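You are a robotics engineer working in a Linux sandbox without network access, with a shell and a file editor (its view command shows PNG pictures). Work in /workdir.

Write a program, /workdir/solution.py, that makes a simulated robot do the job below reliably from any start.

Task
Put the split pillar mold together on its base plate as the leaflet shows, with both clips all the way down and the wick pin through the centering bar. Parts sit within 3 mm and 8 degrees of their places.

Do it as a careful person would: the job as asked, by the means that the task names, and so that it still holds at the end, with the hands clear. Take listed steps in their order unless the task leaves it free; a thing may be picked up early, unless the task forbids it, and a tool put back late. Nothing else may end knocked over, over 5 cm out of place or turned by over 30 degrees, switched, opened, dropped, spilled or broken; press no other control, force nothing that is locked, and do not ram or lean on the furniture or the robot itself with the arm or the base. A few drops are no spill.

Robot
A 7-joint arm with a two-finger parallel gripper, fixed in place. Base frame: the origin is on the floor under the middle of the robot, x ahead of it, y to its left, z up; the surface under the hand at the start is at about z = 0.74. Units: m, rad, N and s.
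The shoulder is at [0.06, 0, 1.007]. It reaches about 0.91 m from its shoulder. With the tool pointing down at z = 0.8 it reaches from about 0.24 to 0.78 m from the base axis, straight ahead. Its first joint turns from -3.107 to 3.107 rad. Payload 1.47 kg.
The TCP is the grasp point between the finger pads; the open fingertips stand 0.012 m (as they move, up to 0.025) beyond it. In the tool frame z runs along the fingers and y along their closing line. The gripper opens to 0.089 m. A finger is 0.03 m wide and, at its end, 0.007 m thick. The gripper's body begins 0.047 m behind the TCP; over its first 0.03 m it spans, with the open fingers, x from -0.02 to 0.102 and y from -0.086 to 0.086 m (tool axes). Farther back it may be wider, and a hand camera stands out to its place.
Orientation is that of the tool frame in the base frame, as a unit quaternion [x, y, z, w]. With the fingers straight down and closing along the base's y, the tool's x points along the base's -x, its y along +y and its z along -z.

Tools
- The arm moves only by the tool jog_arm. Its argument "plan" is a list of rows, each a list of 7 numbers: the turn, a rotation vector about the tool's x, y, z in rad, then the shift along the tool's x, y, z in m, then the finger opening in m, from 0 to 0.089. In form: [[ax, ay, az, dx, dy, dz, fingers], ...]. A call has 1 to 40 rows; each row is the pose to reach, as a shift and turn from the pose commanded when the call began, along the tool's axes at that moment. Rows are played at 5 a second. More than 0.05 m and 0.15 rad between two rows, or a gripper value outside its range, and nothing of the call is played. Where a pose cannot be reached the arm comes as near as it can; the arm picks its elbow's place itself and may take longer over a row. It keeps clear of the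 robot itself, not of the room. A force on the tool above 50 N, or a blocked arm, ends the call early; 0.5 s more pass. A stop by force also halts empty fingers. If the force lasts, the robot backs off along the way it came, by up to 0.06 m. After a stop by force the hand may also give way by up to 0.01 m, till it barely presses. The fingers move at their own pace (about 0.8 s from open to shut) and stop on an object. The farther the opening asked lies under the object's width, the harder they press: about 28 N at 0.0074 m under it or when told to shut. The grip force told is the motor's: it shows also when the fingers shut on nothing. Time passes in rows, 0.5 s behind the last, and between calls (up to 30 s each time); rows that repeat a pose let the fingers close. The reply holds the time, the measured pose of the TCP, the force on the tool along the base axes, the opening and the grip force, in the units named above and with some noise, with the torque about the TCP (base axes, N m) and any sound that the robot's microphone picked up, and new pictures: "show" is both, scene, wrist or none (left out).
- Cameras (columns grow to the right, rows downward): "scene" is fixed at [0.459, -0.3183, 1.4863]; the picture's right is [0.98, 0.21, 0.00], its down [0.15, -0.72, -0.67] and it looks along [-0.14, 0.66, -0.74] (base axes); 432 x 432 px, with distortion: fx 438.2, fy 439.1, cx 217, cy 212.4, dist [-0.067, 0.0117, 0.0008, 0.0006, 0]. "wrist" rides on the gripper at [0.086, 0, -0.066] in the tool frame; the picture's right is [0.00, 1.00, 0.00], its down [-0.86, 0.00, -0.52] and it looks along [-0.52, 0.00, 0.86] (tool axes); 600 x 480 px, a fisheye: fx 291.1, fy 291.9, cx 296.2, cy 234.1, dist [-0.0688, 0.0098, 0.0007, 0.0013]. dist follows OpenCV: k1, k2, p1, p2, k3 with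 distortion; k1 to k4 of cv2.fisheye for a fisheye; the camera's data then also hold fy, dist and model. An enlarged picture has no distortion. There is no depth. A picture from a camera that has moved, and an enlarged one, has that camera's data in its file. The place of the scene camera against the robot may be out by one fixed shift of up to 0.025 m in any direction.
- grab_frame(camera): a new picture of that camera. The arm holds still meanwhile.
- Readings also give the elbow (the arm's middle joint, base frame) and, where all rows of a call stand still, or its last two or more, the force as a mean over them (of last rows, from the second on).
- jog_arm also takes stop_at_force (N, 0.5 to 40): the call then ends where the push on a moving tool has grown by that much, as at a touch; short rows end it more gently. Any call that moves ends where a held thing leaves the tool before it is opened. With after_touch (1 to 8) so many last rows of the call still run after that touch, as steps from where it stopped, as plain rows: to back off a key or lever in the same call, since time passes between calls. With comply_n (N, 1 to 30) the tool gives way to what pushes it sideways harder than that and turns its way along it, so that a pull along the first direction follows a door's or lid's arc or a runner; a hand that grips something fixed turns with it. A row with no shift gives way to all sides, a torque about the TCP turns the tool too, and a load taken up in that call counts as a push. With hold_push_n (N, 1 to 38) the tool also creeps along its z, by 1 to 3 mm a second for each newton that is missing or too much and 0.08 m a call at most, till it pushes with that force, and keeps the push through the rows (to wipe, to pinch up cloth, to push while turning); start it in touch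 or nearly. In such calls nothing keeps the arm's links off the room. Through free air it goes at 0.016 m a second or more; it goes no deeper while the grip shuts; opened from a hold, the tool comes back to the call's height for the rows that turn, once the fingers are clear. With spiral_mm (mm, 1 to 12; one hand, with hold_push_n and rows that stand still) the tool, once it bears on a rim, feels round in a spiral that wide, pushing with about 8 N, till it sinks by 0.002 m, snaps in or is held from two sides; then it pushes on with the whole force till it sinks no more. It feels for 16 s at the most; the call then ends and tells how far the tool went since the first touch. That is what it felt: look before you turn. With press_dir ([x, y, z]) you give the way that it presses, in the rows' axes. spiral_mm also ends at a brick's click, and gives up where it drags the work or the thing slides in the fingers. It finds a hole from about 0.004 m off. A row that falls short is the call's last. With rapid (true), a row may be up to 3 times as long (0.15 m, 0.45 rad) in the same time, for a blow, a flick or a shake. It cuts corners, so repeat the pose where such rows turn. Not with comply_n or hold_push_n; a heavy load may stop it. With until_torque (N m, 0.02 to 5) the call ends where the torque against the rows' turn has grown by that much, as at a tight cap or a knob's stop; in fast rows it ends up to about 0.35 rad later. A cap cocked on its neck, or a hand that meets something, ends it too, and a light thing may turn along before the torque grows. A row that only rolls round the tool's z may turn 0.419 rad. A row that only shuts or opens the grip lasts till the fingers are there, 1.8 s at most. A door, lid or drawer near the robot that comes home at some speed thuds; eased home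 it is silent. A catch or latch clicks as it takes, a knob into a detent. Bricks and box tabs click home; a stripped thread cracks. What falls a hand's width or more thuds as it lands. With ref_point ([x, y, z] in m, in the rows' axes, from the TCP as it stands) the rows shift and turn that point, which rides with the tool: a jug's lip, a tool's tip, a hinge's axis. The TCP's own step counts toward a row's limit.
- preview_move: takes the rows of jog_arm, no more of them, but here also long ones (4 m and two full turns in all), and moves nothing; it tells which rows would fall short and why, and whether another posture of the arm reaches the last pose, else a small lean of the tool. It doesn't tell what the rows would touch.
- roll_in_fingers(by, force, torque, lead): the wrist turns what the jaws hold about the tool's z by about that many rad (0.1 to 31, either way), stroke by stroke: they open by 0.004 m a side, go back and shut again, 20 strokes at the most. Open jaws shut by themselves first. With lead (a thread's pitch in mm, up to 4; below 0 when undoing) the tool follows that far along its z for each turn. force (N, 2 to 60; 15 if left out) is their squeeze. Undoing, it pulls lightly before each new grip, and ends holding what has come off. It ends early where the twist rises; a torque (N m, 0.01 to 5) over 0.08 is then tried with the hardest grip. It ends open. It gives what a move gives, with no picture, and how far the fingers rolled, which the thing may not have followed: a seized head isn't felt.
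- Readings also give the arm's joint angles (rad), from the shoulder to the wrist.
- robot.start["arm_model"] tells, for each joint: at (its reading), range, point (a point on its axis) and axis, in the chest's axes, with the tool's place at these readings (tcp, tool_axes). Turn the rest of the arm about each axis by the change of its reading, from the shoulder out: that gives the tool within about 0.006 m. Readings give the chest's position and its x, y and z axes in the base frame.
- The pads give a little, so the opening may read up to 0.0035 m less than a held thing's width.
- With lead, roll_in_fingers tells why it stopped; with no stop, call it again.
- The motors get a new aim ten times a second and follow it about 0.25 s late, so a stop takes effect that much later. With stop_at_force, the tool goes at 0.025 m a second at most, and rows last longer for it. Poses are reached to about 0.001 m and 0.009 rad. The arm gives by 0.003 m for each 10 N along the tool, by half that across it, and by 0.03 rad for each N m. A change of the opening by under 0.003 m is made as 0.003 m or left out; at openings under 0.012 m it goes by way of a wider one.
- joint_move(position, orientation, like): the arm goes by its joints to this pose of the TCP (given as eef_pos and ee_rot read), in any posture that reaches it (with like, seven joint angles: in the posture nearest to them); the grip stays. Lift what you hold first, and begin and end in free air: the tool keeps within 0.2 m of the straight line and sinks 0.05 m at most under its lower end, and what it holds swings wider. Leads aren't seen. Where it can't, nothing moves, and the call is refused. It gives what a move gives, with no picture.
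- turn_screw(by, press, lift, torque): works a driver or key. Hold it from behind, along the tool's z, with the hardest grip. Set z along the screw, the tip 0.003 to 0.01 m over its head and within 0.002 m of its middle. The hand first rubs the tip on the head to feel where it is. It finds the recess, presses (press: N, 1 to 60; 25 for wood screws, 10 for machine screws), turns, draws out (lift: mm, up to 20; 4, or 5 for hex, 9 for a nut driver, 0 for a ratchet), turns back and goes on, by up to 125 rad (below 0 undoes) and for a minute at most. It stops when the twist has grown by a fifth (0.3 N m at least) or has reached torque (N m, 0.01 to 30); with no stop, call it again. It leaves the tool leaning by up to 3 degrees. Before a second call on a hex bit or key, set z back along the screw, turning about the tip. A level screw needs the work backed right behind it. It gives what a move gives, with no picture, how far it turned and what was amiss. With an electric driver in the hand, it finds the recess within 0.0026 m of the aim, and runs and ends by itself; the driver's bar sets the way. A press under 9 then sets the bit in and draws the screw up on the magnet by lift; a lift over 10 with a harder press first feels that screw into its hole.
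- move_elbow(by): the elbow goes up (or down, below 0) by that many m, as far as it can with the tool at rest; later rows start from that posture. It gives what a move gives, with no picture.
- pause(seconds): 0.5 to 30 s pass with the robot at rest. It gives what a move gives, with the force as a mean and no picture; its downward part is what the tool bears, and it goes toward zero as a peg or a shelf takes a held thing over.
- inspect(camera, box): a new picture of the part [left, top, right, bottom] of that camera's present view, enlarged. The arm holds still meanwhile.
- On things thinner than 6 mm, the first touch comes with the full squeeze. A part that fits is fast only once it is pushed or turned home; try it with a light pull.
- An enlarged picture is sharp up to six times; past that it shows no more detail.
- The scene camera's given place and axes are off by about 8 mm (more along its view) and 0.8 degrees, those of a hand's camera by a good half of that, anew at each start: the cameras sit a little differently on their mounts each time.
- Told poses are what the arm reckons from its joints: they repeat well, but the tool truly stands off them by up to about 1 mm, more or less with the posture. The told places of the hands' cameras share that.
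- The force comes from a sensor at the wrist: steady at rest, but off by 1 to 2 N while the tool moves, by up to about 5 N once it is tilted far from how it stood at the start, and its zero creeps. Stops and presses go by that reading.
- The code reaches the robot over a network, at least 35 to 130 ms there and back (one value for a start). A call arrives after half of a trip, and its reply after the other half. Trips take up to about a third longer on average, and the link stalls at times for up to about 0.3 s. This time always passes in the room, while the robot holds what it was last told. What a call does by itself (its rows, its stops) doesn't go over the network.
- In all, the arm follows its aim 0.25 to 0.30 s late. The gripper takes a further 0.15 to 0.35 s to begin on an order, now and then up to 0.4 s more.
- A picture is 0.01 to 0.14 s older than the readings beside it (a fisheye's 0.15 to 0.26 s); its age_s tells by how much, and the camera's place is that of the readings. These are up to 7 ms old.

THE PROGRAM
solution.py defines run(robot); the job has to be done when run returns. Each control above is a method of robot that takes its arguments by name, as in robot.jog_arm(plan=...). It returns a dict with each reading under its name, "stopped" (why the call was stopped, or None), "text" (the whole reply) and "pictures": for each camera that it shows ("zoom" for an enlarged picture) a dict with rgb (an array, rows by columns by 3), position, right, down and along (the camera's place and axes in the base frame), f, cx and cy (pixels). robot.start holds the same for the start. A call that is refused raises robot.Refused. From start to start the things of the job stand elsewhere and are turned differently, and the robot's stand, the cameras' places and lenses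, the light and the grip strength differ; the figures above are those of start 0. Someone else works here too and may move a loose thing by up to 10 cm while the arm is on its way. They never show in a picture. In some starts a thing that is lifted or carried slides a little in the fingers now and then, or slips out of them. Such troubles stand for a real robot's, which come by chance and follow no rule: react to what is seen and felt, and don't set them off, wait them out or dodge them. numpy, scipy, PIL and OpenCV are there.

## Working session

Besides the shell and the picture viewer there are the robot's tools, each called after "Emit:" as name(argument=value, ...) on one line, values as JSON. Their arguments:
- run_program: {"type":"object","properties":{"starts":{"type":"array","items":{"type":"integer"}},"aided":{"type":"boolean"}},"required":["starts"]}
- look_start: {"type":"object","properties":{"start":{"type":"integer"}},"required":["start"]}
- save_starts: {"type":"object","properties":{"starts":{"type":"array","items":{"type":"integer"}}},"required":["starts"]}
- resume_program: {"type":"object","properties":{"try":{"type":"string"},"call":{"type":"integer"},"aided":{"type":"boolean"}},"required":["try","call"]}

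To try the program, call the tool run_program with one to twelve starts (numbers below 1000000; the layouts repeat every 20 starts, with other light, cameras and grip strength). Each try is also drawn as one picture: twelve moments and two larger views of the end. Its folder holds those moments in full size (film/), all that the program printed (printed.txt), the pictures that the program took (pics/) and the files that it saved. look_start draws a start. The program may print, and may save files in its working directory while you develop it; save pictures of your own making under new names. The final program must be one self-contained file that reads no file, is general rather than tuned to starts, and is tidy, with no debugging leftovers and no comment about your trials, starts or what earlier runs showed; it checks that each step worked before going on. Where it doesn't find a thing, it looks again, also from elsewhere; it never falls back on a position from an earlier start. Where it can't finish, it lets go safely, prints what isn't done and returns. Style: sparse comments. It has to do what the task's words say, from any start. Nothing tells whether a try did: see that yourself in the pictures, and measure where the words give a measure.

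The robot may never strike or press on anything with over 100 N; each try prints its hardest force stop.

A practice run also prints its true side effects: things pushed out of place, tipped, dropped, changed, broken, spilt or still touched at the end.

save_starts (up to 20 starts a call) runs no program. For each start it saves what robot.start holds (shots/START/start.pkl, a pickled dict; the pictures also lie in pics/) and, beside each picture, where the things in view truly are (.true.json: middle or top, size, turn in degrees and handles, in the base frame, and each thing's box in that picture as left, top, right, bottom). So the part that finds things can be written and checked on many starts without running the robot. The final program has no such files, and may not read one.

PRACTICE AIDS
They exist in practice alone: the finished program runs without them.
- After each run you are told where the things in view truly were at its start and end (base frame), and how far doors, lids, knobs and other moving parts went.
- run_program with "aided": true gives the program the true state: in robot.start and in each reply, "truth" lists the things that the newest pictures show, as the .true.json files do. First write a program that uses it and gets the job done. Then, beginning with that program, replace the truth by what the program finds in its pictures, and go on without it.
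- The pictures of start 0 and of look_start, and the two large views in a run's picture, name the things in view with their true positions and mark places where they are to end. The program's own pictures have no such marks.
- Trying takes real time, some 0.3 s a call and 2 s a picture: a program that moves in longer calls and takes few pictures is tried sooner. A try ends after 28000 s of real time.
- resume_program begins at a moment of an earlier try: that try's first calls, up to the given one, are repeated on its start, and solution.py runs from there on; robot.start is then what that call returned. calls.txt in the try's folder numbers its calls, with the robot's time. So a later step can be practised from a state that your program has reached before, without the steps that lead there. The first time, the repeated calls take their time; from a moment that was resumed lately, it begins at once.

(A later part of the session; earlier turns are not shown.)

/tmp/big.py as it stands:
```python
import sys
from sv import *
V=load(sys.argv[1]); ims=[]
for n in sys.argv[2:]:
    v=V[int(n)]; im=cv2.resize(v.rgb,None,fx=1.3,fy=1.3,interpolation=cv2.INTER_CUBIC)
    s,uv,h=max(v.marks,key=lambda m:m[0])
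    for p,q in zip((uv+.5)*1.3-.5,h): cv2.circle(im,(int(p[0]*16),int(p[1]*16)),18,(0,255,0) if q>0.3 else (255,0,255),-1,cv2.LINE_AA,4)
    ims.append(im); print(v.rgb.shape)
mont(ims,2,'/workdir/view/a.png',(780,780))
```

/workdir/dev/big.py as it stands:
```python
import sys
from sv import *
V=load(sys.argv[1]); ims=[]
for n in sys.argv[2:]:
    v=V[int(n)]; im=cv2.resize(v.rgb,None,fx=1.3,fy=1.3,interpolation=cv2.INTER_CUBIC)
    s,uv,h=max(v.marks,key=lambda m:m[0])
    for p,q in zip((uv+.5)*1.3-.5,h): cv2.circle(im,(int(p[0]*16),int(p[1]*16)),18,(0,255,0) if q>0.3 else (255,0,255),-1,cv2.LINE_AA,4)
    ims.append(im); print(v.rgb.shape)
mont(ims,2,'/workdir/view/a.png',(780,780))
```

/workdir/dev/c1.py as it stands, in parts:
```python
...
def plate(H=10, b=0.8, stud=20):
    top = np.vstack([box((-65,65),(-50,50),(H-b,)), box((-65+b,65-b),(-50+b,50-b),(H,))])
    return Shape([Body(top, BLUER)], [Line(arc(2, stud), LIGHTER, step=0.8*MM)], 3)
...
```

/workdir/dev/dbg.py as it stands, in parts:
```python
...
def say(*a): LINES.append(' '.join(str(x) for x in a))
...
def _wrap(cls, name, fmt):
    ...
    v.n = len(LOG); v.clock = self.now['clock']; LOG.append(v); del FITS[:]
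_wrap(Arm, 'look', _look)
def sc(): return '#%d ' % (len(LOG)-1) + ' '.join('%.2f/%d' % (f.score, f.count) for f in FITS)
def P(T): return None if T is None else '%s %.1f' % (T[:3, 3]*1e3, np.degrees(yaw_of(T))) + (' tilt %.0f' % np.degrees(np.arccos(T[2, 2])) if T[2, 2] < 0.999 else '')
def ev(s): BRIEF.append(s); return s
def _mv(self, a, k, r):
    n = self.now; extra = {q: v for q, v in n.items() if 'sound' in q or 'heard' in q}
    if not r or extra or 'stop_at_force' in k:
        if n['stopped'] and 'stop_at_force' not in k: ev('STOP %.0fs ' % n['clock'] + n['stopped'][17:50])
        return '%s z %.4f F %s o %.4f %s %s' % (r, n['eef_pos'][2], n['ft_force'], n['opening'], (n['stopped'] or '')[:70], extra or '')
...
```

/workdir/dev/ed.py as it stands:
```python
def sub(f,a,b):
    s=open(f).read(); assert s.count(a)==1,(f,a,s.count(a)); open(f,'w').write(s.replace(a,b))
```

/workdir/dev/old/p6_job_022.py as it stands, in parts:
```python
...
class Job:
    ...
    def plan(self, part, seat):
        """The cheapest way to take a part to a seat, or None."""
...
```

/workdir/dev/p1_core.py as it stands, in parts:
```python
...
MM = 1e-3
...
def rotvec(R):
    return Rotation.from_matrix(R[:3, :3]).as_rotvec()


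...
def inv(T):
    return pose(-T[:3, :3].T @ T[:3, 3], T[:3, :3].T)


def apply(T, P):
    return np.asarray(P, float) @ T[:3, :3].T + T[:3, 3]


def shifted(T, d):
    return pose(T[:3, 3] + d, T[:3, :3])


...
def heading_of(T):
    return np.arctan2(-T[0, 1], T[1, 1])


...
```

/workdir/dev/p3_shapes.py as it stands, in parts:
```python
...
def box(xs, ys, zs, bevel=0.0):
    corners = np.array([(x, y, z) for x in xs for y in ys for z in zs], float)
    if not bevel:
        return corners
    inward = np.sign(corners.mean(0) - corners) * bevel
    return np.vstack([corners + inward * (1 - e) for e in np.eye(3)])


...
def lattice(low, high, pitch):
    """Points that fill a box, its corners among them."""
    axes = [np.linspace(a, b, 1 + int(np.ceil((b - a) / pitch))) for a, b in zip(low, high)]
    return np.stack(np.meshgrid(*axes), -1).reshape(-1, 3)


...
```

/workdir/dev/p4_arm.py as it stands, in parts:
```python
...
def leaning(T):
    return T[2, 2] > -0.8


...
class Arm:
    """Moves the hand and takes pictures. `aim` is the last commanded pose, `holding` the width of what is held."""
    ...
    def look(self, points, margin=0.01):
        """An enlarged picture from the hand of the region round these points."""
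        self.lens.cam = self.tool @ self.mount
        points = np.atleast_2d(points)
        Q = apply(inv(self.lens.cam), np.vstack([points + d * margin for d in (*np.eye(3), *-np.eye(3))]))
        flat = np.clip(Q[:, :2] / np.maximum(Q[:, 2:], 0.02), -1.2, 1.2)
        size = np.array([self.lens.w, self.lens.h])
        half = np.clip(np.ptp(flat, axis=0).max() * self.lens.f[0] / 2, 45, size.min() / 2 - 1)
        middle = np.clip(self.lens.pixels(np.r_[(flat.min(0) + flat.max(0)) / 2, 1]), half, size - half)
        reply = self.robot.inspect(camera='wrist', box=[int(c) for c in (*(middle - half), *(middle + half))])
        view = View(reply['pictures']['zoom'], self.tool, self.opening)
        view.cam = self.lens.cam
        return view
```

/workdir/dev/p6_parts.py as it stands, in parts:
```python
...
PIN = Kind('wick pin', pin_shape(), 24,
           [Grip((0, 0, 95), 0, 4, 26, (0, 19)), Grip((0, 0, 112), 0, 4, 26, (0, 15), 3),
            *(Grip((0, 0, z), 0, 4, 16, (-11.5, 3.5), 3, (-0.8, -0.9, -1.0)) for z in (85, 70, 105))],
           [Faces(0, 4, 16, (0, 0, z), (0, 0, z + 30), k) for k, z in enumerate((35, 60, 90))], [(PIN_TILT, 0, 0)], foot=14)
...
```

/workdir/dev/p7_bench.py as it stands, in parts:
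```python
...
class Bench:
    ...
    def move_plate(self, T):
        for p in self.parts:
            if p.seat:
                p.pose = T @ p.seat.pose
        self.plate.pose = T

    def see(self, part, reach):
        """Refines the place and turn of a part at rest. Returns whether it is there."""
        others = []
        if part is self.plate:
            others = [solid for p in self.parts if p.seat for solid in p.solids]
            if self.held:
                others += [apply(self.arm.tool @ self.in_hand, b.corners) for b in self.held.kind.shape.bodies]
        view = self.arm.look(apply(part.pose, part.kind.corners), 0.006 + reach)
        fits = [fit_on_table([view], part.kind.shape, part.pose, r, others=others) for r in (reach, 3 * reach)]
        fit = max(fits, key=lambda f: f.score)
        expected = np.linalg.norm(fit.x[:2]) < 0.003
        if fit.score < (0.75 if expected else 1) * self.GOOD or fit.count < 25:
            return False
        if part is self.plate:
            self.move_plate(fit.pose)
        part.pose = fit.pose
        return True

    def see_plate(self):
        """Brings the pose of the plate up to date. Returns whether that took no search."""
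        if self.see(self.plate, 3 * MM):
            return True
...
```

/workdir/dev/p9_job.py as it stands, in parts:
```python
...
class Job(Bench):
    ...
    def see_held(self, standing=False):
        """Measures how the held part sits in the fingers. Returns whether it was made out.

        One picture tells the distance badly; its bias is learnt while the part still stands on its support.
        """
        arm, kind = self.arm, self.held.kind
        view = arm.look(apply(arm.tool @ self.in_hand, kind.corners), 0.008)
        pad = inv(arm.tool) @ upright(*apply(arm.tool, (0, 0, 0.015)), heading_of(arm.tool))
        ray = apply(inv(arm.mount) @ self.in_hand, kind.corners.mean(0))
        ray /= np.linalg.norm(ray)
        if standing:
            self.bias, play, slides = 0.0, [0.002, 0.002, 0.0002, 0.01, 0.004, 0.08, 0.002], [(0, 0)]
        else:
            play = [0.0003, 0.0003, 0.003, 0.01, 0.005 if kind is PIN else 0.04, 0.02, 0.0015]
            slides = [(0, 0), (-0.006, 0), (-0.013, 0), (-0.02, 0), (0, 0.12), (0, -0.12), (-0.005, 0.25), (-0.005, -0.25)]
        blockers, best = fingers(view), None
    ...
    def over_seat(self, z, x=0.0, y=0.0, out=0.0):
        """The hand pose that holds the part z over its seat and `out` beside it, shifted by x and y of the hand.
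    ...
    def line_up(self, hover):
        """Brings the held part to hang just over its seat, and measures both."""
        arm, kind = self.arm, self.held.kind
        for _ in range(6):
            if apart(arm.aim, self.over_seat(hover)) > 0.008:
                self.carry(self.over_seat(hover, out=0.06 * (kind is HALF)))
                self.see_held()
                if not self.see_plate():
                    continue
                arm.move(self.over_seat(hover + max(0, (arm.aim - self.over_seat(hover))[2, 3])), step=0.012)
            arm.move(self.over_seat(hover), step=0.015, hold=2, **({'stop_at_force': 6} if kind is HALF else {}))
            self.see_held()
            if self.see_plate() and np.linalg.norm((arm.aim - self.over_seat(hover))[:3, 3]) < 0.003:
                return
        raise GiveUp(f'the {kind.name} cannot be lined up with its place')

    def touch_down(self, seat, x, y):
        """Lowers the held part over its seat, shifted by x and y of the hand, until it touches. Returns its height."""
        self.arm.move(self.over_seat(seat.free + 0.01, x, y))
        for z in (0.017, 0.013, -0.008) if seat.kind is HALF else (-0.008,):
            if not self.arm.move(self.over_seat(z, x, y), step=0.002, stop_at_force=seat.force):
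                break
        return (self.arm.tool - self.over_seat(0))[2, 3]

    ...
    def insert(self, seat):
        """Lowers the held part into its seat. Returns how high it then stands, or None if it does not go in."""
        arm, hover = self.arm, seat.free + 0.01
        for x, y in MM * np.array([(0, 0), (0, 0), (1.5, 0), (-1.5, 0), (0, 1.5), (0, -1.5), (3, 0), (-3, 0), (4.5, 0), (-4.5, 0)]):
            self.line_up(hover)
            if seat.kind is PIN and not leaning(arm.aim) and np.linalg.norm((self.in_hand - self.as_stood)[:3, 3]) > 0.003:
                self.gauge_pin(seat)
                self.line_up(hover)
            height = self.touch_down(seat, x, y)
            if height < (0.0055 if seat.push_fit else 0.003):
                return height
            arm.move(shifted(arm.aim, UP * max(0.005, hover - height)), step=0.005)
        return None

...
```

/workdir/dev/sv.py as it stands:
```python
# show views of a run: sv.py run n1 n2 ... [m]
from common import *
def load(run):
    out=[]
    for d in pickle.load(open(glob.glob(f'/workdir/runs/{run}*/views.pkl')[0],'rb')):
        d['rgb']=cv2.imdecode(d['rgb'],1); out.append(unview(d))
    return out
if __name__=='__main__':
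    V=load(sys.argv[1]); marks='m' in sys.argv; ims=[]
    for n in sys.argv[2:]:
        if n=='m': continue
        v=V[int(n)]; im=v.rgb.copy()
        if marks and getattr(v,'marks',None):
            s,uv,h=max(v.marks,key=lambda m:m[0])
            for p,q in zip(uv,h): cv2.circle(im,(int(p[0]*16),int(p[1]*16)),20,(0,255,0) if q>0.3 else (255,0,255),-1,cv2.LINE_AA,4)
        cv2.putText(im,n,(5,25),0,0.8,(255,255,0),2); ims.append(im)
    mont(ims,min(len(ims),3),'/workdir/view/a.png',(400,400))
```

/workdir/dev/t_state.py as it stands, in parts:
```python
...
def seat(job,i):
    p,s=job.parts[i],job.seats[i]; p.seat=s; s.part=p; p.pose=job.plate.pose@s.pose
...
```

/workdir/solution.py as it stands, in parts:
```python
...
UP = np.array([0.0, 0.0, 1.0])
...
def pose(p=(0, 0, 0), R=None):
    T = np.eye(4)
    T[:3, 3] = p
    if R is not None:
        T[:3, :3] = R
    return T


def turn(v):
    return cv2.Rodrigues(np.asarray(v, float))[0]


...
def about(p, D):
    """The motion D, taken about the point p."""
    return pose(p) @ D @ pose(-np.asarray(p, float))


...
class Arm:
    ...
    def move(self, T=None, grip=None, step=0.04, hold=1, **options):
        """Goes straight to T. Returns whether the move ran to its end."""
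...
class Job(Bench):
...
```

```bash
cd /workdir/dev; cat > t_roll.py <<'EOF'
from sv import *
V = pickle.load(open('/workdir/runs/034_start63/views.pkl','rb'))
for n in list(range(24, 54)):
    T = V[n]['tool']; print(n, T[:3, 3] * 1e3, 'heading %.1f roll %.2f pitch %.2f' % (np.degrees(heading_of(T)), np.degrees(T[2, 1]), np.degrees(T[2, 0])))
EOF
python3 t_roll.py; ls /workdir/runs/034_start63; cat t_state.py | head -30
```

```text
24 [369.7 425.9 839.3] heading 175.6 roll -0.01 pitch 0.23
25 [369.7 425.9 839.3] heading 175.6 roll -0.01 pitch 0.23
26 [588.4 468.7 950.4] heading -44.0 roll 1.64 pitch -5.88
27 [587.9 467.9 923.2] heading -40.6 roll 1.46 pitch -5.93
28 [589.9 468.7 853.7] heading -35.0 roll 1.39 pitch -5.92
29 [372.1 423.5 883.8] heading -49.3 roll 1.84 pitch -6.20
30 [372.1 423.5 883.8] heading -49.3 roll 1.84 pitch -6.20
31 [371.6 422.8 882.4] heading -49.2 roll 1.79 pitch -6.11
32 [371.6 422.8 882.4] heading -49.2 roll 1.79 pitch -6.11
33 [371.9 422.3 889.8] heading -49.3 roll 1.34 pitch -5.93
34 [371.9 422.3 889.8] heading -49.3 roll 1.34 pitch -5.93
35 [371.9 421.9 890.3] heading -49.3 roll 1.34 pitch -5.93
36 [371.9 421.9 890.3] heading -49.3 roll 1.34 pitch -5.93
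37 [372.1 422.4 891.1] heading -49.3 roll 1.34 pitch -5.93
38 [372.1 422.4 891.1] heading -49.3 roll 1.34 pitch -5.93
39 [371.5 422.1 891.1] heading -49.3 roll 1.34 pitch -5.93
40 [371.5 422.1 891.1] heading -49.3 roll 1.34 pitch -5.93
41 [372.8 422.3 890.5] heading -49.3 roll 1.34 pitch -5.93
42 [372.8 422.3 890.5] heading -49.3 roll 1.34 pitch -5.93
43 [373.  421.9 890.8] heading -49.3 roll 1.34 pitch -5.93
44 [373.  421.9 890.8] heading -49.3 roll 1.34 pitch -5.93
45 [372.3 421.6 890.3] heading -49.3 roll 1.44 pitch -5.88
46 [372.3 421.6 890.3] heading -49.3 roll 1.44 pitch -5.88
47 [372.1 422.9 890.4] heading -49.3 roll 1.44 pitch -5.88
48 [372.1 422.9 890.4] heading -49.3 roll 1.44 pitch -5.88
49 [373.3 422.8 890.9] heading -49.3 roll 1.44 pitch -5.88
50 [373.3 422.8 890.9] heading -49.3 roll 1.44 pitch -5.88
51 [369.8 424.7 950.5] heading -126.3 roll -0.00 pitch -0.26
52 [369.7 424.6 950.5] heading -126.3 roll -0.00 pitch -0.26
53 [369.7 424.6 950.5] heading -126.3 roll -0.00 pitch -0.26
calls.txt
film
film.png
pics
printed.txt
solution.py
trace.txt
views.pkl
# offline: a Job with the ground map and part poses of a recorded run
from sv import *
from t_plan import Fake, picture
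import re
def state(run):
    k=int(run.split('start')[1])
    V=load(run); job=Job(Fake(k%20)); K={p.kind.name:p.kind for p in (job.plate,*job.parts)}
    for line in open(f'/workdir/runs/{run}/trace.txt'):
        m=re.match(r'\s*(\d+) detect (.*?) \[(.*?)\] (\S+)',line)
        if m:
            T=upright(*np.array(m[3].split(),float)/1e3,np.radians(float(m[4])))
            if m[2]=='base plate': job.plate.pose=T
            else: next(p for p in job.parts if p.kind is K[m[2]] and p.pose is None).pose=T; t=float(m[1])
    sv=[v for v in V if v.clock<=t+1 and v.tool[2,2]>-0.95 and v.tool[2,3]>1.05]
    job.ground=Ground(sv,*extent(sv)); job.take_stock()
    return job,sv
def seat(job,i):
    p,s=job.parts[i],job.seats[i]; p.seat=s; s.part=p; p.pose=job.plate.pose@s.pose
def lyingpin(x,y,yaw):
    T=upright(0,0,0,np.radians(yaw))@PIN.rests[1]; T[:2,3]=x/1e3,y/1e3; return T
```

```bash
cd /workdir/dev; cat > e2.py <<'EOF'
from ed import sub
sub('p4_arm.py', '''        """An enlarged picture from the hand of the region round these points."""
''', '''        """An enlarged picture from the hand of the region round these points.

        The hand is at rest for it, so this is also where `aim` is put right if the arm has fallen short of it.
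        """
        miss = inv(self.aim) @ self.tool
        if np.linalg.norm(rotvec(miss)) > 0.015 or np.linalg.norm(miss[:3, 3]) > 0.003:
            self.aim = self.tool
''')
sub('p7_bench.py', '''        others = []
        if part is self.plate:
            others = [solid for p in self.parts if p.seat for solid in p.solids]
            if self.held:
                others += [apply(self.arm.tool @ self.in_hand, b.corners) for b in self.held.kind.shape.bodies]
''', '''        others = [solid for p in self.parts if p.seat and part is self.plate for solid in p.solids]
        if self.held:
            others += [apply(self.arm.tool @ self.in_hand, b.corners) for b in self.held.kind.shape.bodies]
''')
sub('p7_bench.py', '''            self.move_plate(fit.pose)
        part.pose = fit.pose
        return True
''', '''            self.move_plate(fit.pose)
        elif part.seat:
            self.move_plate(shifted(self.plate.pose, (fit.pose - part.pose)[:3, 3]))
        else:
            part.pose = fit.pose
        return True
''')
sub('p7_bench.py', '''"""Refines the place and turn of a part at rest. Returns whether it is there."""''',
 '''"""Refines the place and turn of a part at rest, or the plate's by a part on it. Returns whether it is there."""''')
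sub('p9_job.py', '''        view = arm.look(apply(arm.tool @ self.in_hand, kind.corners), 0.008)
''', '''        shown = kind.corners if kind is not PIN or leaning(arm.tool) else box((-13, 13), (-13, 13), (-15, 55)) * MM
        view = arm.look(apply(arm.tool @ self.in_hand, shown), 0.008)
''')
sub('p9_job.py', '''            if self.see_plate() and np.linalg.norm((arm.aim - self.over_seat(hover))[:3, 3]) < 0.003:
                return
''', '''            if self.see_plate() and np.linalg.norm((arm.aim - self.over_seat(hover))[:3, 3]) < 0.003:
                if kind is PIN:
                    self.see(self.seats[0].part, 2 * MM)
                return
''')
sub('p9_job.py', '''        """Lowers the held part into its seat. Returns how high it then stands, or None if it does not go in."""
        arm, hover = self.arm, seat.free + 0.01
        for x, y in MM * np.array([(0, 0), (0, 0), (1.5, 0), (-1.5, 0), (0, 1.5), (0, -1.5), (3, 0), (-3, 0), (4.5, 0), (-4.5, 0)]):
            self.line_up(hover)
''', '''        """Lowers the held part into its seat. Returns how high it then stands, or None if it does not go in.

        After two misses it tries a little aside, first next to where it has sunk deepest.
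        """
        arm, hover = self.arm, seat.free + 0.01
        spots = lattice((-4.5, -3), (4.5, 3), 1.5).reshape(-1, 2) * MM
        bias, felt = np.linalg.norm(spots * (0.35, 0.8), axis=1), np.full(len(spots), np.inf)
        for attempt in range(12):
            hope = (felt + np.linalg.norm(spots - spots[:, None], axis=2)).min(1) if attempt > 1 else 0
            k = np.argmin(np.where(np.isinf(felt) | (attempt < 2), bias + hope, np.inf))
            self.line_up(hover)
''')
sub('p9_job.py', '''            height = self.touch_down(seat, x, y)
            if height <''', '''            height = felt[k] = self.touch_down(seat, *spots[k])
            if height <''')
sub('p3_shapes.py', '''np.stack(np.meshgrid(*axes), -1).reshape(-1, 3)''', '''np.stack(np.meshgrid(*axes), -1).reshape(-1, len(axes))''')
sub('p9_job.py', "lattice((-4.5, -3), (4.5, 3), 1.5).reshape(-1, 2) * MM", "lattice((-4.5, -3), (4.5, 3), 1.5) * MM")
sub('dbg.py', "_wrap(Arm, 'look', _look)\n", """_wrap(Arm, 'look', _look)
_lk = Arm.look
def _look2(self, *a, **k):
    m = inv(self.aim) @ self.tool; r, p = np.linalg.norm(rotvec(m)), np.linalg.norm(m[:3, 3])
    if r > 0.01 or p > 0.002: say('%5.0f' % self.now['clock'], (ev if r > 0.015 or p > 0.003 else str)('off'), np.degrees(rotvec(m)), m[:3, 3]*1e3, self.now['joint angles'])
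    return _lk(self, *a, **k)
Arm.look = _look2
""")
EOF
python3 e2.py && ./build.sh && python3 - <<'EOF'
import sys; sys.path.insert(0,'/workdir/dev')
from common import *
def sim(hole, cap=1.3):
    spots = lattice((-4.5, -3), (4.5, 3), 1.5) * MM
    bias, felt = np.linalg.norm(spots * (0.35, 0.8), axis=1), np.full(len(spots), np.inf); seq=[]
    for attempt in range(12):
        hope = (felt + np.linalg.norm(spots - spots[:, None], axis=2)).min(1) if attempt > 1 else 0
        k = np.argmin(np.where(np.isinf(felt) | (attempt < 2), bias + hope, np.inf))
        d = np.linalg.norm(spots[k]*1e3-hole); seq.append(tuple((spots[k]*1e3).round(1).tolist()))
        if d < cap: return attempt, seq
        felt[k] = min(7.5, 3+1.8*(d-cap))*MM
    return None, seq
for h in [(0.2,-2.8),(2,2),(4,0),(-4,1),(5.5,0),(9,9),(0,3.5)]: print(h, sim(np.array(h)))
EOF
```

```text
1953 ../solution.py
(0.2, -2.8) (7, [(0.0, 0.0), (0.0, 0.0), (-1.5, 0.0), (1.5, 0.0), (0.0, -1.5), (-1.5, -1.5), (1.5, -1.5), (0.0, -3.0)])
(2, 2) (6, [(0.0, 0.0), (0.0, 0.0), (-1.5, 0.0), (1.5, 0.0), (3.0, 0.0), (1.5, -1.5), (1.5, 1.5)])
(4, 0) (4, [(0.0, 0.0), (0.0, 0.0), (-1.5, 0.0), (1.5, 0.0), (3.0, 0.0)])
(-4, 1) (4, [(0.0, 0.0), (0.0, 0.0), (-1.5, 0.0), (-3.0, 0.0), (-4.5, 0.0)])
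(5.5, 0) (6, [(0.0, 0.0), (0.0, 0.0), (-1.5, 0.0), (1.5, 0.0), (-3.0, 0.0), (3.0, 0.0), (4.5, 0.0)])
(9, 9) (None, [(0.0, 0.0), (0.0, 0.0), (-1.5, 0.0), (1.5, 0.0), (-3.0, 0.0), (3.0, 0.0), (0.0, -1.5), (0.0, 1.5), (-1.5, -1.5), (1.5, -1.5), (-1.5, 1.5), (1.5, 1.5)])
(0, 3.5) (8, [(0.0, 0.0), (0.0, 0.0), (-1.5, 0.0), (1.5, 0.0), (0.0, -1.5), (0.0, 1.5), (-1.5, 1.5), (1.5, 1.5), (0.0, 3.0)])
```

```bash
cd /workdir/dev; cat > inj2.py <<'EOF'


# ---- development only: let the part slide in the fingers, unknown to the program
RNG = None
_sh = Job.see_held
def _inj_sh(self, standing=False):
    global RNG
    RNG = RNG or np.random.default_rng(int(self.arm.robot.start['pictures']['scene']['rgb'].sum()) + SEED)
    r, part, arm = _sh(self, standing), self.held, self.arm
    if standing and r and not getattr(part, 'slid', 0) and part.kind in SLIDES:
        part.slid = 1
        d, a = RNG.uniform(*SLIDES[part.kind][0]) * MM, RNG.uniform(-1, 1) * SLIDES[part.kind][1]
        arm.move(grip=self.plan.grip.gap, hold=3)
        pad = apply(arm.aim, (0, 0, 0.015))
        arm.move(shifted(about(pad, pose(R=turn(arm.aim[:3, 1] * a))) @ arm.aim, UP * d), step=0.005, hold=2)
        arm.move(grip=0, hold=3)
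        X = inv(arm.tool) @ part.pose
        say(ev('SLID %s %.0f %.1f' % (part.kind.name, d * 1e3, np.degrees(a))), 'true', X[:3, 3] * 1e3, np.degrees(X[:2, 2]))
    return r
Job.see_held = _inj_sh
EOF
cat > build.sh <<'EOF'
#!/bin/bash
cd /workdir/dev
if [ "$1" = final ]; then cat p[0-9]_*.py > ../solution.py
elif [ -n "$1" ]; then (cat p[0-9]_*.py dbg.py $1.py; echo "$2") > ../solution.py
else cat p[0-9]_*.py dbg.py > ../solution.py; fi
python3 -m py_compile ../solution.py && wc -l ../solution.py
EOF
./build.sh inj2 "SEED, SLIDES = 1, {PIN: ((6, 26), 0.05), CLIP: ((3, 10), 0.12), COLLAR: ((2, 6), 0.12), BAR: ((0.5, 2), 0.08), SEAL: ((0.5, 3), 0.1), HALF: ((0.5, 3), 0.05)}"
```

```text
1974 ../solution.py
```

Emit:
run_program(starts=[63,78,4,11], aided=true)

```text
start 63: the program ran to its end; ended at 596 s after 442 calls; force stops 0; side effects: none; picture: runs/035_start63/film.png
truly, at the start (base frame, m): mold base plate middle [0.369, 0.425, 0.75], turned -20.0 degrees; mold seal middle [0.131, 0.482, 0.748], turned 176.0 degrees; wick pin middle [0.587, 0.472, 0.82], turned -81.0 degrees; mold half middle [0.277, 0.618, 0.79], turned -71.0 degrees; mold half middle [0.636, 0.253, 0.79], turned 116.0 degrees; mold clip middle [0.42, 0.257, 0.769], turned -53.0 degrees; mold clip middle [0.223, 0.556, 0.769], turned -168.0 degrees; pouring collar middle [0.112, 0.619, 0.754], turned 8.0 degrees; centering bar middle [0.482, 0.318, 0.748], turned 130.0 degrees
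truly, at the end (base frame, m): mold base plate middle [0.369, 0.426, 0.75], turned -20.0 degrees; mold seal middle [0.369, 0.426, 0.761], turned 177.0 degrees; wick pin middle [0.37, 0.425, 0.827], turned -81.0 degrees; mold half middle [0.374, 0.437, 0.803], turned -21.0 degrees; mold half middle [0.365, 0.414, 0.803], turned 159.0 degrees; mold clip middle [0.401, 0.413, 0.8], turned -20.0 degrees; mold clip middle [0.337, 0.438, 0.8], turned 160.0 degrees; pouring collar middle [0.369, 0.425, 0.856], turned 17.0 degrees; centering bar middle [0.368, 0.425, 0.871], turned 160.0 degrees; wick pin holder middle [0.587, 0.473, 0.751], turned -81.0 degrees; pillar mold leaflet middle [0.457, 0.738, 0.873], turned -36.0 degrees; sample candle pair middle [0.771, 0.53, 0.834], turned 135.0 degrees
The mold is put together.
TRAVEL FAILED; TRAVEL FAILED; SLID seal 1 2.7; STOP 111s  the held thing left the tool; th; again wick pin; NOT PICKED wick pin; off; SLID wick pin 21 2.6; gauge; SLID half 2 -2.4; SLID half 2 1.3; off; NOT HELD half; NOT HELD half; NOT HELD half; NOT HELD half; NOT HELD half; NOT HELD half; SLID clip 4 5.8; SLID clip 9 -3.1; SLID collar 3 -4.9; SLID centering bar 2 0.9 | real 580 s

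start 78: the program ran to its end; ended at 669 s after 497 calls; force stops 0; side effects: none; picture: runs/035_start78/film.png
truly, at the start (base frame, m): mold base plate middle [0.238, 0.386, 0.75], turned 119.0 degrees; mold seal middle [0.126, 0.641, 0.748], turned -111.0 degrees; wick pin middle [0.418, 0.47, 0.82], turned -73.0 degrees; mold half middle [0.232, 0.636, 0.79], turned -49.0 degrees; mold half middle [0.385, 0.207, 0.79], turned 93.0 degrees; mold clip middle [0.439, 0.397, 0.769], turned -38.0 degrees; mold clip middle [0.031, 0.534, 0.769], turned 126.0 degrees; pouring collar middle [0.083, 0.47, 0.754], turned -78.0 degrees; centering bar middle [0.567, 0.421, 0.748], turned 161.0 degrees
truly, at the end (base frame, m): mold base plate middle [0.238, 0.386, 0.75], turned 119.0 degrees; mold seal middle [0.238, 0.387, 0.761], turned -101.0 degrees; wick pin middle [0.237, 0.387, 0.827], turned -73.0 degrees; mold half middle [0.249, 0.392, 0.803], turned -62.0 degrees; mold half middle [0.227, 0.38, 0.803], turned 118.0 degrees; mold clip middle [0.254, 0.356, 0.8], turned -62.0 degrees; mold clip middle [0.222, 0.416, 0.8], turned 118.0 degrees; pouring collar middle [0.238, 0.386, 0.856], turned -71.0 degrees; centering bar middle [0.237, 0.385, 0.871], turned 119.0 degrees; wick pin holder middle [0.418, 0.47, 0.751], turned -73.0 degrees; pillar mold leaflet middle [0.301, 0.797, 0.873], turned -55.0 degrees
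The collar slipped out of the fingers; looking for it.
The centering bar slipped out of the fingers; looking for it.
The mold is put together.
SLID seal 1 0.2; SLID wick pin 15 -0.8; gauge; SLID half 1 1.1; SLID half 3 1.0; SLID clip 4 -4.2; SLID clip 10 2.5; SLID collar 4 5.5; SLIP collar; again collar; SLID centering bar 1 -2.9; SLIP centering bar; again centering bar | real 639 s

start 4: the program ran to its end; ended at 518 s after 385 calls; force stops 0; side effects: none; picture: runs/035_start4/film.png
truly, at the start (base frame, m): mold base plate middle [0.341, 0.288, 0.75], turned 105.0 degrees; mold seal middle [0.24, 0.641, 0.748], turned -163.0 degrees; wick pin middle [0.463, 0.416, 0.82], turned -79.0 degrees; mold half middle [0.263, 0.432, 0.79], turned 1.0 degrees; mold half middle [0.658, 0.229, 0.79], turned 115.0 degrees; mold clip middle [0.483, 0.269, 0.769], turned -63.0 degrees; mold clip middle [0.182, 0.466, 0.769], turned 123.0 degrees; pouring collar middle [0.115, 0.418, 0.754], turned -124.0 degrees; centering bar middle [0.502, 0.049, 0.748], turned 177.0 degrees; fall candle middle [-0.08, 0.754, 0.824], turned -41.0 degrees; wick pin holder middle [0.463, 0.416, 0.751], turned -79.0 degrees
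truly, at the end (base frame, m): mold base plate middle [0.341, 0.288, 0.75], turned 105.0 degrees; mold seal middle [0.342, 0.289, 0.761], turned -166.0 degrees; wick pin middle [0.342, 0.289, 0.827], turned -78.0 degrees; mold half middle [0.354, 0.292, 0.803], turned -75.0 degrees; mold half middle [0.33, 0.285, 0.803], turned 105.0 degrees; mold clip middle [0.351, 0.256, 0.8], turned -75.0 degrees; mold clip middle [0.333, 0.322, 0.8], turned 105.0 degrees; pouring collar middle [0.342, 0.289, 0.856], turned -113.0 degrees; centering bar middle [0.342, 0.288, 0.871], turned 105.0 degrees; wick pin holder middle [0.463, 0.416, 0.751], turned -79.0 degrees
The mold is put together.
SLID seal 1 0.4; SLID wick pin 16 2.7; gauge; SLID half 2 -1.5; SLID half 1 1.9; SLID clip 8 -0.6; SLID clip 5 6.4; SLID collar 6 3.1; SLID centering bar 1 -2.5 | real 476 s

start 11: the program ran to its end; ended at 503 s after 373 calls; force stops 0; side effects: none; picture: runs/035_start11/film.png
truly, at the start (base frame, m): mold base plate middle [0.341, 0.346, 0.75], turned 99.0 degrees; mold seal middle [0.279, 0.502, 0.748], turned 35.0 degrees; wick pin middle [0.605, 0.317, 0.82], turned -77.0 degrees; mold half middle [0.358, 0.506, 0.79], turned -44.0 degrees; mold half middle [0.66, 0.204, 0.79], turned 152.0 degrees; mold clip middle [0.53, 0.231, 0.769], turned -38.0 degrees; mold clip middle [0.22, 0.449, 0.769], turned 176.0 degrees; pouring collar middle [0.181, 0.649, 0.754], turned -144.0 degrees; centering bar middle [0.566, 0.177, 0.748], turned -152.0 degrees; pillar mold leaflet middle [0.474, 0.637, 0.873], turned -41.0 degrees; wick pin holder middle [0.605, 0.317, 0.751], turned -77.0 degrees
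truly, at the end (base frame, m): mold base plate middle [0.341, 0.346, 0.75], turned 99.0 degrees; wick pin middle [0.341, 0.347, 0.827], turned -78.0 degrees; mold half middle [0.354, 0.348, 0.803], turned -82.0 degrees; mold half middle [0.329, 0.345, 0.803], turned 98.0 degrees; mold clip middle [0.346, 0.313, 0.8], turned -84.0 degrees; mold clip middle [0.337, 0.381, 0.8], turned 98.0 degrees; pouring collar middle [0.342, 0.347, 0.856], turned -153.0 degrees; centering bar middle [0.342, 0.348, 0.871], turned -81.0 degrees; wick pin holder middle [0.605, 0.317, 0.751], turned -77.0 degrees; pillar mold leaflet middle [0.474, 0.637, 0.873], turned -41.0 degrees
The mold is put together.
SLID seal 2 0.2; SLID wick pin 25 1.9; gauge; SLID half 2 2.0; half short 1.6; SLID half 2 2.6; half short -1.6; SLID clip 8 5.7; SLID clip 9 5.3; SLID collar 4 -2.8; SLID centering bar 1 2.5 | real 479 s
```

```bash
cd /workdir; for r in runs/035_start*; do echo "== $r"; awk '/choose ---- wick/{f=1} /choose ---- half/{f=0} f' $r/trace.txt | grep -v "see base\|play True\|route\|see wick" | cut -c1-190; grep " off " $r/trace.txt; done
```

```text
== runs/035_start11
  109 choose ---- wick pin seat cost 0.0 lean 0.0 -> 0.0 
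  129 see_held True o 0.0040 at [ -0.1   0.  100.6] axis [-0.1 -0.2] bias -0.5 #30 0.71/113 
SLID wick pin 25 1.9 true [ -3.1  -0.1 125.8] [ 1.9 -0.2]
  109 pick o 0.0040 
  141 off [ 0.2 -0.  -0.1] [ 0.1  0.1 -2. ] [0.798, 0.009, 0.093, 2.257, -0.003, 0.869, 2.056]
  141 see_held True o 0.0040 at [ 10.3  -0.5 101.7] axis [-7.   0.1] bias 0.2 #31 0.19/114 0.24/117 0.32/122 0.35/123 0.39/117 0.19/111 0.33/120 0.11/109 
  141 off [ 0.2 -0.  -0.1] [ 0.1  0.1 -2. ] [0.798, 0.009, 0.093, 2.257, -0.003, 0.869, 2.056]
  144 off [ 0.2  0.2 -0.1] [-0.  -0.4 -2. ] [0.771, -0.017, 0.07, 2.302, 0.15, 0.813, 1.904]
  144 see_held True o 0.0040 at [ 12.6   0.  119. ] axis [-7.1 -0.1] bias -0.1 #33 0.19/117 0.23/119 0.38/125 0.38/125 0.41/119 0.17/114 0.22/123 0.17/117 
  144 off [ 0.2  0.2 -0.1] [-0.  -0.4 -2. ] [0.771, -0.017, 0.07, 2.302, 0.15, 0.813, 1.904]
  146 see_held True o 0.0040 at [ 14.7   0.  126.8] axis [-7.5 -0.1] bias -2.2 #35 0.71/129 
  147 see_held True o 0.0040 at [ 15.1  -0.  126.4] axis [-7.7 -0.1] bias -1.5 #37 0.70/127 
  147 see seal True [341.4 346.9 753. ] 98.7 #39 0.62/66 0.57/67 
  148 play False z 0.8934 F [0.2, 0.3, 0.2] o 0.0040 stopped in row 15: the force on the tool changed by as much as was ask  
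  147 touch_down 0.0 11.0 -> 5.2 
  152 see_held True o 0.0040 at [ 16.4   0.3 123.3] axis [-8.6 -0.2] bias -1.1 #40 0.73/127 
  147 gauge_pin gauge [ 16.4   0.3 123.3] 
  155 see_held True o 0.0040 at [ 16.5  -0.  123.5] axis [-8.7 -0.1] bias -0.0 #41 0.70/127 
  157 see_held True o 0.0040 at [ 16.5  -0.  123.3] axis [-8.7 -0.1] bias -0.1 #43 0.67/127 
  157 see seal True [340.9 346.8 753. ] 98.6 #45 0.60/69 0.60/69 
  159 play False z 0.8854 F [0.3, 0.5, 1.2] o 0.0040 stopped in row 17: the force on the tool changed by as much as was ask  
  157 touch_down 0.0 0.0 -> -0.0 
  136 insert wick pin short -0.0 
  166 inspect_seat wick pin True [ 0.3 -0.   2.   0.1  0.2 -0.1] #47 0.69/162 0.68/162 
  136 place ok 
  141 off [ 0.2 -0.  -0.1] [ 0.1  0.1 -2. ] [0.798, 0.009, 0.093, 2.257, -0.003, 0.869, 2.056]
  141 off [ 0.2 -0.  -0.1] [ 0.1  0.1 -2. ] [0.798, 0.009, 0.093, 2.257, -0.003, 0.869, 2.056]
  144 off [ 0.2  0.2 -0.1] [-0.  -0.4 -2. ] [0.771, -0.017, 0.07, 2.302, 0.15, 0.813, 1.904]
  144 off [ 0.2  0.2 -0.1] [-0.  -0.4 -2. ] [0.771, -0.017, 0.07, 2.302, 0.15, 0.813, 1.904]
== runs/035_start4
  113 choose ---- wick pin seat cost 0.0 lean 0.0 -> 0.0 
  127 see_held True o 0.0041 at [ -0.5   0.  100.6] axis [0.1 0. ] bias -0.8 #30 0.72/113 
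SLID wick pin 16 2.7 true [ -5.   -0.2 116.7] [2.9 0.1]
  113 pick o 0.0041 
  138 see_held True o 0.0041 at [ -0.5   0.1 107.7] axis [ 0.  -0.1] bias 1.6 #31 0.64/116 
  140 see_held True o 0.0041 at [ -0.6   0.1 108. ] axis [ 0.1 -0.1] bias 0.9 #33 0.64/116 
  140 see seal True [341. 289. 753.] 104.6 #35 0.61/66 0.43/66 
  141 play False z 0.8855 F [-0.6, -0.3, 0.9] o 0.0041 stopped in row 9: the force on the tool changed by as much as was aske  
  140 touch_down 0.0 11.0 -> 16.5 
  144 see_held True o 0.0041 at [ -5.4   0.4 116.5] axis [ 2.4 -0.2] bias -2.0 #36 0.68/120 
  140 gauge_pin gauge [ -5.4   0.4 116.5] 
  146 see_held True o 0.0041 at [ -5.3   0.1 116.4] axis [ 2.3 -0. ] bias -0.5 #37 0.67/119 
  149 see_held True o 0.0041 at [ -5.3   0.1 116.2] axis [ 2.3 -0. ] bias -0.3 #39 0.67/119 
  149 see seal True [341.3 288.9 753. ] 104.6 #41 0.59/66 0.63/65 
  150 play False z 0.8776 F [-0.1, 0.2, -0.1] o 0.0041 stopped in row 17: the force on the tool changed by as much as was ask  
  149 touch_down 0.0 0.0 -> 0.2 
  135 insert wick pin short 0.2 
  158 inspect_seat wick pin True [ 0.9  0.4  1.9 -0.   0.1  0.1] #43 0.68/162 0.68/162 
  135 place ok 
== runs/035_start63
  117 choose ---- wick pin seat cost 0.0 lean 0.0 -> 0.0 
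  122 play False z 0.9496 F [0.3, 0.3, -0.3] o 0.0255   
  133 matches wick pin #27 0.48 [588.  470.7 754. ] -1.4; 0.28 [571.5 535.9 753.8] -126.3 tilt 95; 0.27 [434.7 638.8 753.8] 53.0 tilt 95; 0.25 [555.3 547.5 753.8] -126.3 tilt 95 
  133 examine wick pin 0.62 [587.3 471.5 754. ] 134.0 #31 
  126 find_again again wick pin [587.3 471.5 754. ] 134.0 (cpu 4)
  117 pick NOT PICKED wick pin (cpu 4)
  152 choose ---- wick pin seat cost 0.3 lean 0.0 -> 0.0 
  160 off [1.2 1.3 0.2] [-2.   2.   0.8] [0.73, 1.114, -0.007, 0.377, 0.009, 1.621, 0.747]
  163 off [ 0.2 -0.   0. ] [-1.8  0.9  0.7] [0.731, 1.126, -0.01, 0.431, 0.012, 1.585, 0.773]
  170 see_held True o 0.0039 at [  0.1  -0.5 100.3] axis [-0.  -0.2] bias -0.7 #34 0.71/120 
SLID wick pin 21 2.6 true [ -5.   -0.  120.8] [2.6 0.1]
  152 pick o 0.0039 
  182 see_held True o 0.0039 at [  0.4  -0.5 112.1] axis [-0.2 -0.2] bias 1.6 #35 0.64/126 
  184 see_held True o 0.0039 at [  0.6  -0.6 112.7] axis [-0.3 -0.2] bias -1.0 #37 0.63/125 
  184 see seal True [370.2 425.7 753. ] 160.7 #39 0.66/67 0.65/66 
  186 play False z 0.8896 F [0.1, -0.1, 0.3] o 0.0039 stopped in row 10: the force on the tool changed by as much as was ask  
  184 touch_down 0.0 11.0 -> 15.9 
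  188 see_held True o 0.0039 at [ -4.8  -0.2 120.6] axis [ 2.  -0.3] bias -1.8 #40 0.70/127 
  184 gauge_pin gauge [ -4.8  -0.2 120.6] 
  192 see_held True o 0.0039 at [ -4.8  -0.3 120.5] axis [ 2.  -0.2] bias -0.2 #41 0.67/127 
  194 see_held True o 0.0039 at [ -4.7  -0.3 120.4] axis [ 1.9 -0.2] bias -0.2 #43 0.67/127 
  194 see seal True [370.  425.2 753. ] 160.7 #45 0.64/64 0.64/64 
  196 play False z 0.8819 F [0.3, 0.6, 0.4] o 0.0039 stopped in row 17: the force on the tool changed by as much as was ask  
  194 touch_down 0.0 0.0 -> 0.4 
  178 insert wick pin short 0.4 
  203 inspect_seat wick pin True [-0.3 -0.5  1.6  0.6  0.1 -0. ] #47 0.67/162 0.67/162 
  178 place ok 
  160 off [1.2 1.3 0.2] [-2.   2.   0.8] [0.73, 1.114, -0.007, 0.377, 0.009, 1.621, 0.747]
  163 off [ 0.2 -0.   0. ] [-1.8  0.9  0.7] [0.731, 1.126, -0.01, 0.431, 0.012, 1.585, 0.773]
  285 off [ 0.1 -1.   0.3] [-2.1 -2.2 -2.2] [1.171, 0.065, -0.271, 2.264, 0.18, 0.586, 2.674]
== runs/035_start78
  114 choose ---- wick pin seat cost 0.0 lean 0.0 -> 0.0 
  133 see_held True o 0.0041 at [ -0.5  -0.6 100.9] axis [ 0.  -0.2] bias -1.2 #30 0.74/115 
SLID wick pin 15 -0.8 true [  2.2  -0.1 115.9] [-1.1 -0. ]
  114 pick o 0.0041 
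  146 see_held True o 0.0041 at [  0.3  -0.6 116.6] axis [-0.3 -0.2] bias 0.1 #31 0.18/115 0.73/123 
  148 see_held True o 0.0041 at [  0.6  -0.6 116.8] axis [-0.4 -0.2] bias -1.1 #33 0.71/123 
  148 see seal True [237.8 386.4 753. ] 119.5 #35 0.58/66 0.56/66 
  150 play False z 0.8847 F [-0.2, 0.2, -0.1] o 0.0041 stopped in row 14: the force on the tool changed by as much as was ask  
  148 touch_down 0.0 11.0 -> 6.9 
  153 see_held True o 0.0041 at [  1.2  -0.4 115.7] axis [-0.7 -0.3] bias -1.8 #36 0.74/123 
  148 gauge_pin gauge [  1.2  -0.4 115.7] 
  156 see_held True o 0.0041 at [  1.3  -0.5 115.6] axis [-0.8 -0.2] bias -0.2 #37 0.71/123 
  158 see_held True o 0.0041 at [  1.3  -0.6 115.6] axis [-0.8 -0.2] bias -0.1 #39 0.71/123 
  158 see seal True [237.6 386.2 753. ] 119.4 #41 0.59/66 0.46/66 
  160 play False z 0.8768 F [-0.2, -0.1, 0.9] o 0.0041 stopped in row 18: the force on the tool changed by as much as was ask  
  158 touch_down 0.0 0.0 -> 0.2 
  140 insert wick pin short 0.2 
  168 inspect_seat wick pin True [ 0.2  0.6  2.5 -0.4  0.   0.2] #43 0.67/164 0.67/164 
  140 place ok 
```

```bash
cd /workdir; awk '/choose ---- half/{f=1} /choose ---- clip/{f=0} f' runs/035_start63/trace.txt | grep -v "see base\|play True\|route" | cut -c1-200
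```

```text
  204 choose ---- half seat cost 1.6 lean 0.0 -> 0.0 
  210 see half True [265.5 614.  740. ] -70.8 #48 0.59/235 0.60/235 
  213 see half True [265.3 614.5 740. ] -70.8 #49 0.59/236 0.59/236 
  218 see_held True o 0.0489 at [-12.8   0.1 111.7] axis [ 0.2 -0.5] bias -0.8 #50 0.68/190 
SLID half 2 -2.4 true [ -8.3   0.  114.7] [-2.5  0.2]
  204 pick o 0.0489 
  228 see_held True o 0.0489 at [ -8.4  -0.1 114.5] axis [-2.4 -0.4] bias 0.2 #51 0.63/196 
  231 see_held True o 0.0489 at [ -8.4  -0.1 114.5] axis [-2.4 -0.4] bias 0.2 #53 0.61/197 
  236 play False z 0.8673 F [0.3, 0.1, -0.2] o 0.0489 stopped in row 10: the force on the tool changed by as much as was ask  
  231 touch_down 0.0 0.0 -> 0.2 
  225 insert half short 0.2 
  242 inspect_seat half True [ 0.1 -0.2  0.  -0.1 -0.1  0.1] #56 0.78/101 0.78/101 
  225 place ok 
  243 choose ---- half seat cost 4.2 lean 11.0 -> 11.0 
  252 see half True [648.  257.9 740. ] 115.9 #57 0.67/238 0.67/238 
  255 see half True [648.3 257.8 740. ] 115.9 #58 0.60/240 0.60/240 
  260 see_held True o 0.0489 at [  6.3  -0.4 110.1] axis [-11.3  -0.3] bias -1.2 #59 0.66/196 
SLID half 2 1.3 true [  5.2  -0.2 112.2] [-10.3   0.2]
  243 pick o 0.0489 
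  272 see_held True o 0.0489 at [  4.9  -1.  111.7] axis [-10.2   0.1] bias 0.4 #60 0.57/194 
  275 see_held True o 0.0489 at [  4.7  -0.9 111.7] axis [-10.2   0.1] bias 0.4 #62 0.47/195 0.40/195 0.21/227 0.15/237 0.15/201 0.24/186 0.12/196 0.15/199 
  280 play False z 0.8793 F [1.3, 0.8, -0.9] o 0.0489 stopped in row 5: the force on the tool changed by as much as was aske  
  275 touch_down 0.0 0.0 -> 15.2 
  285 off [ 0.1 -1.   0.3] [-2.1 -2.2 -2.2] [1.171, 0.065, -0.271, 2.264, 0.18, 0.586, 2.674]
  285 see_held NOT HELD half o 0.0489 at [  4.7  -0.9 111.7] axis [-10.2   0.1] bias -0.1 #64 0.31/196 0.25/213 0.26/221 0.17/234 0.20/201 0.16/190 0.10/193 0.16/196 
  286 see_held NOT HELD half o 0.0489 at [  4.7  -0.9 111.7] axis [-10.2   0.1] bias -0.3 #66 0.29/196 0.25/215 0.25/221 0.17/236 0.26/202 0.16/190 0.11/195 0.15/198 
  292 play False z 0.8688 F [1.2, 0.7, 0.5] o 0.0489 stopped in row 8: the force on the tool changed by as much as was aske  
  286 touch_down 0.0 0.0 -> 4.7 
  297 see_held NOT HELD half o 0.0489 at [  4.7  -0.9 111.7] axis [-10.2   0.1] bias -0.6 #68 0.25/195 0.25/218 0.25/221 0.15/237 0.29/202 0.17/191 0.10/194 0.15/199 
  302 play False z 0.8685 F [0.9, 1.1, 1.2] o 0.0489 stopped in row 8: the force on the tool changed by as much as was aske  
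  297 touch_down -1.5 0.0 -> 4.4 
  307 see_held NOT HELD half o 0.0489 at [  4.7  -0.9 111.7] axis [-10.2   0.1] bias -0.7 #70 0.25/196 0.24/220 0.23/222 0.16/236 0.28/201 0.16/191 0.08/206 0.15/198 
  312 play False z 0.8682 F [0.5, 0.6, 0.2] o 0.0489 stopped in row 9: the force on the tool changed by as much as was aske  
  307 touch_down 1.5 0.0 -> 4.1 
  318 see_held NOT HELD half o 0.0489 at [  4.7  -0.9 111.7] axis [-10.2   0.1] bias -0.6 #72 0.26/195 0.22/221 0.22/224 0.17/234 0.27/206 0.16/191 0.08/207 0.16/199 
  323 play False z 0.8698 F [2.2, 0.4, 0.1] o 0.0489 stopped in row 8: the force on the tool changed by as much as was aske  
  318 touch_down 3.0 0.0 -> 5.7 
  328 see_held NOT HELD half o 0.0489 at [  4.7  -0.9 111.7] axis [-10.2   0.1] bias -0.8 #74 0.25/196 0.22/221 0.23/223 0.15/234 0.27/204 0.16/191 0.12/213 0.17/199 
  333 play False z 0.8680 F [1.4, 1.2, 0.3] o 0.0489 stopped in row 9: the force on the tool changed by as much as was aske  
  328 touch_down 1.5 -1.5 -> 3.9 
  339 see_held True o 0.0489 at [ 17.1   0.  107.2] axis [-17.8  -0.7] bias -0.6 #76 0.19/195 0.19/218 0.25/223 0.18/231 0.33/202 0.15/191 0.13/213 0.14/198 
  341 see_held True o 0.0489 at [ 16.8   0.7 107.3] axis [-17.6  -1.2] bias 0.8 #78 0.36/205 0.29/200 0.20/233 0.14/241 0.19/202 0.15/194 0.13/188 0.16/196 
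  346 play False z 0.8605 F [2.9, 1.5, 0.1] o 0.0489 stopped in row 11: the force on the tool changed by as much as was ask  
  341 touch_down 0.0 -1.5 -> 0.0 
  267 insert half short 0.0 (cpu 5)
  352 inspect_seat half True [-0.  -0.1 -0.2  0.3 -0.3 -1.2] #83 0.57/101 0.57/101 
  267 place ok (cpu 5)
```

```bash
cd /workdir/dev; python3 big.py 035_start63 62 66 78 60
```

```text
(600, 600, 3)
(600, 600, 3)
(600, 600, 3)
(600, 600, 3)
```

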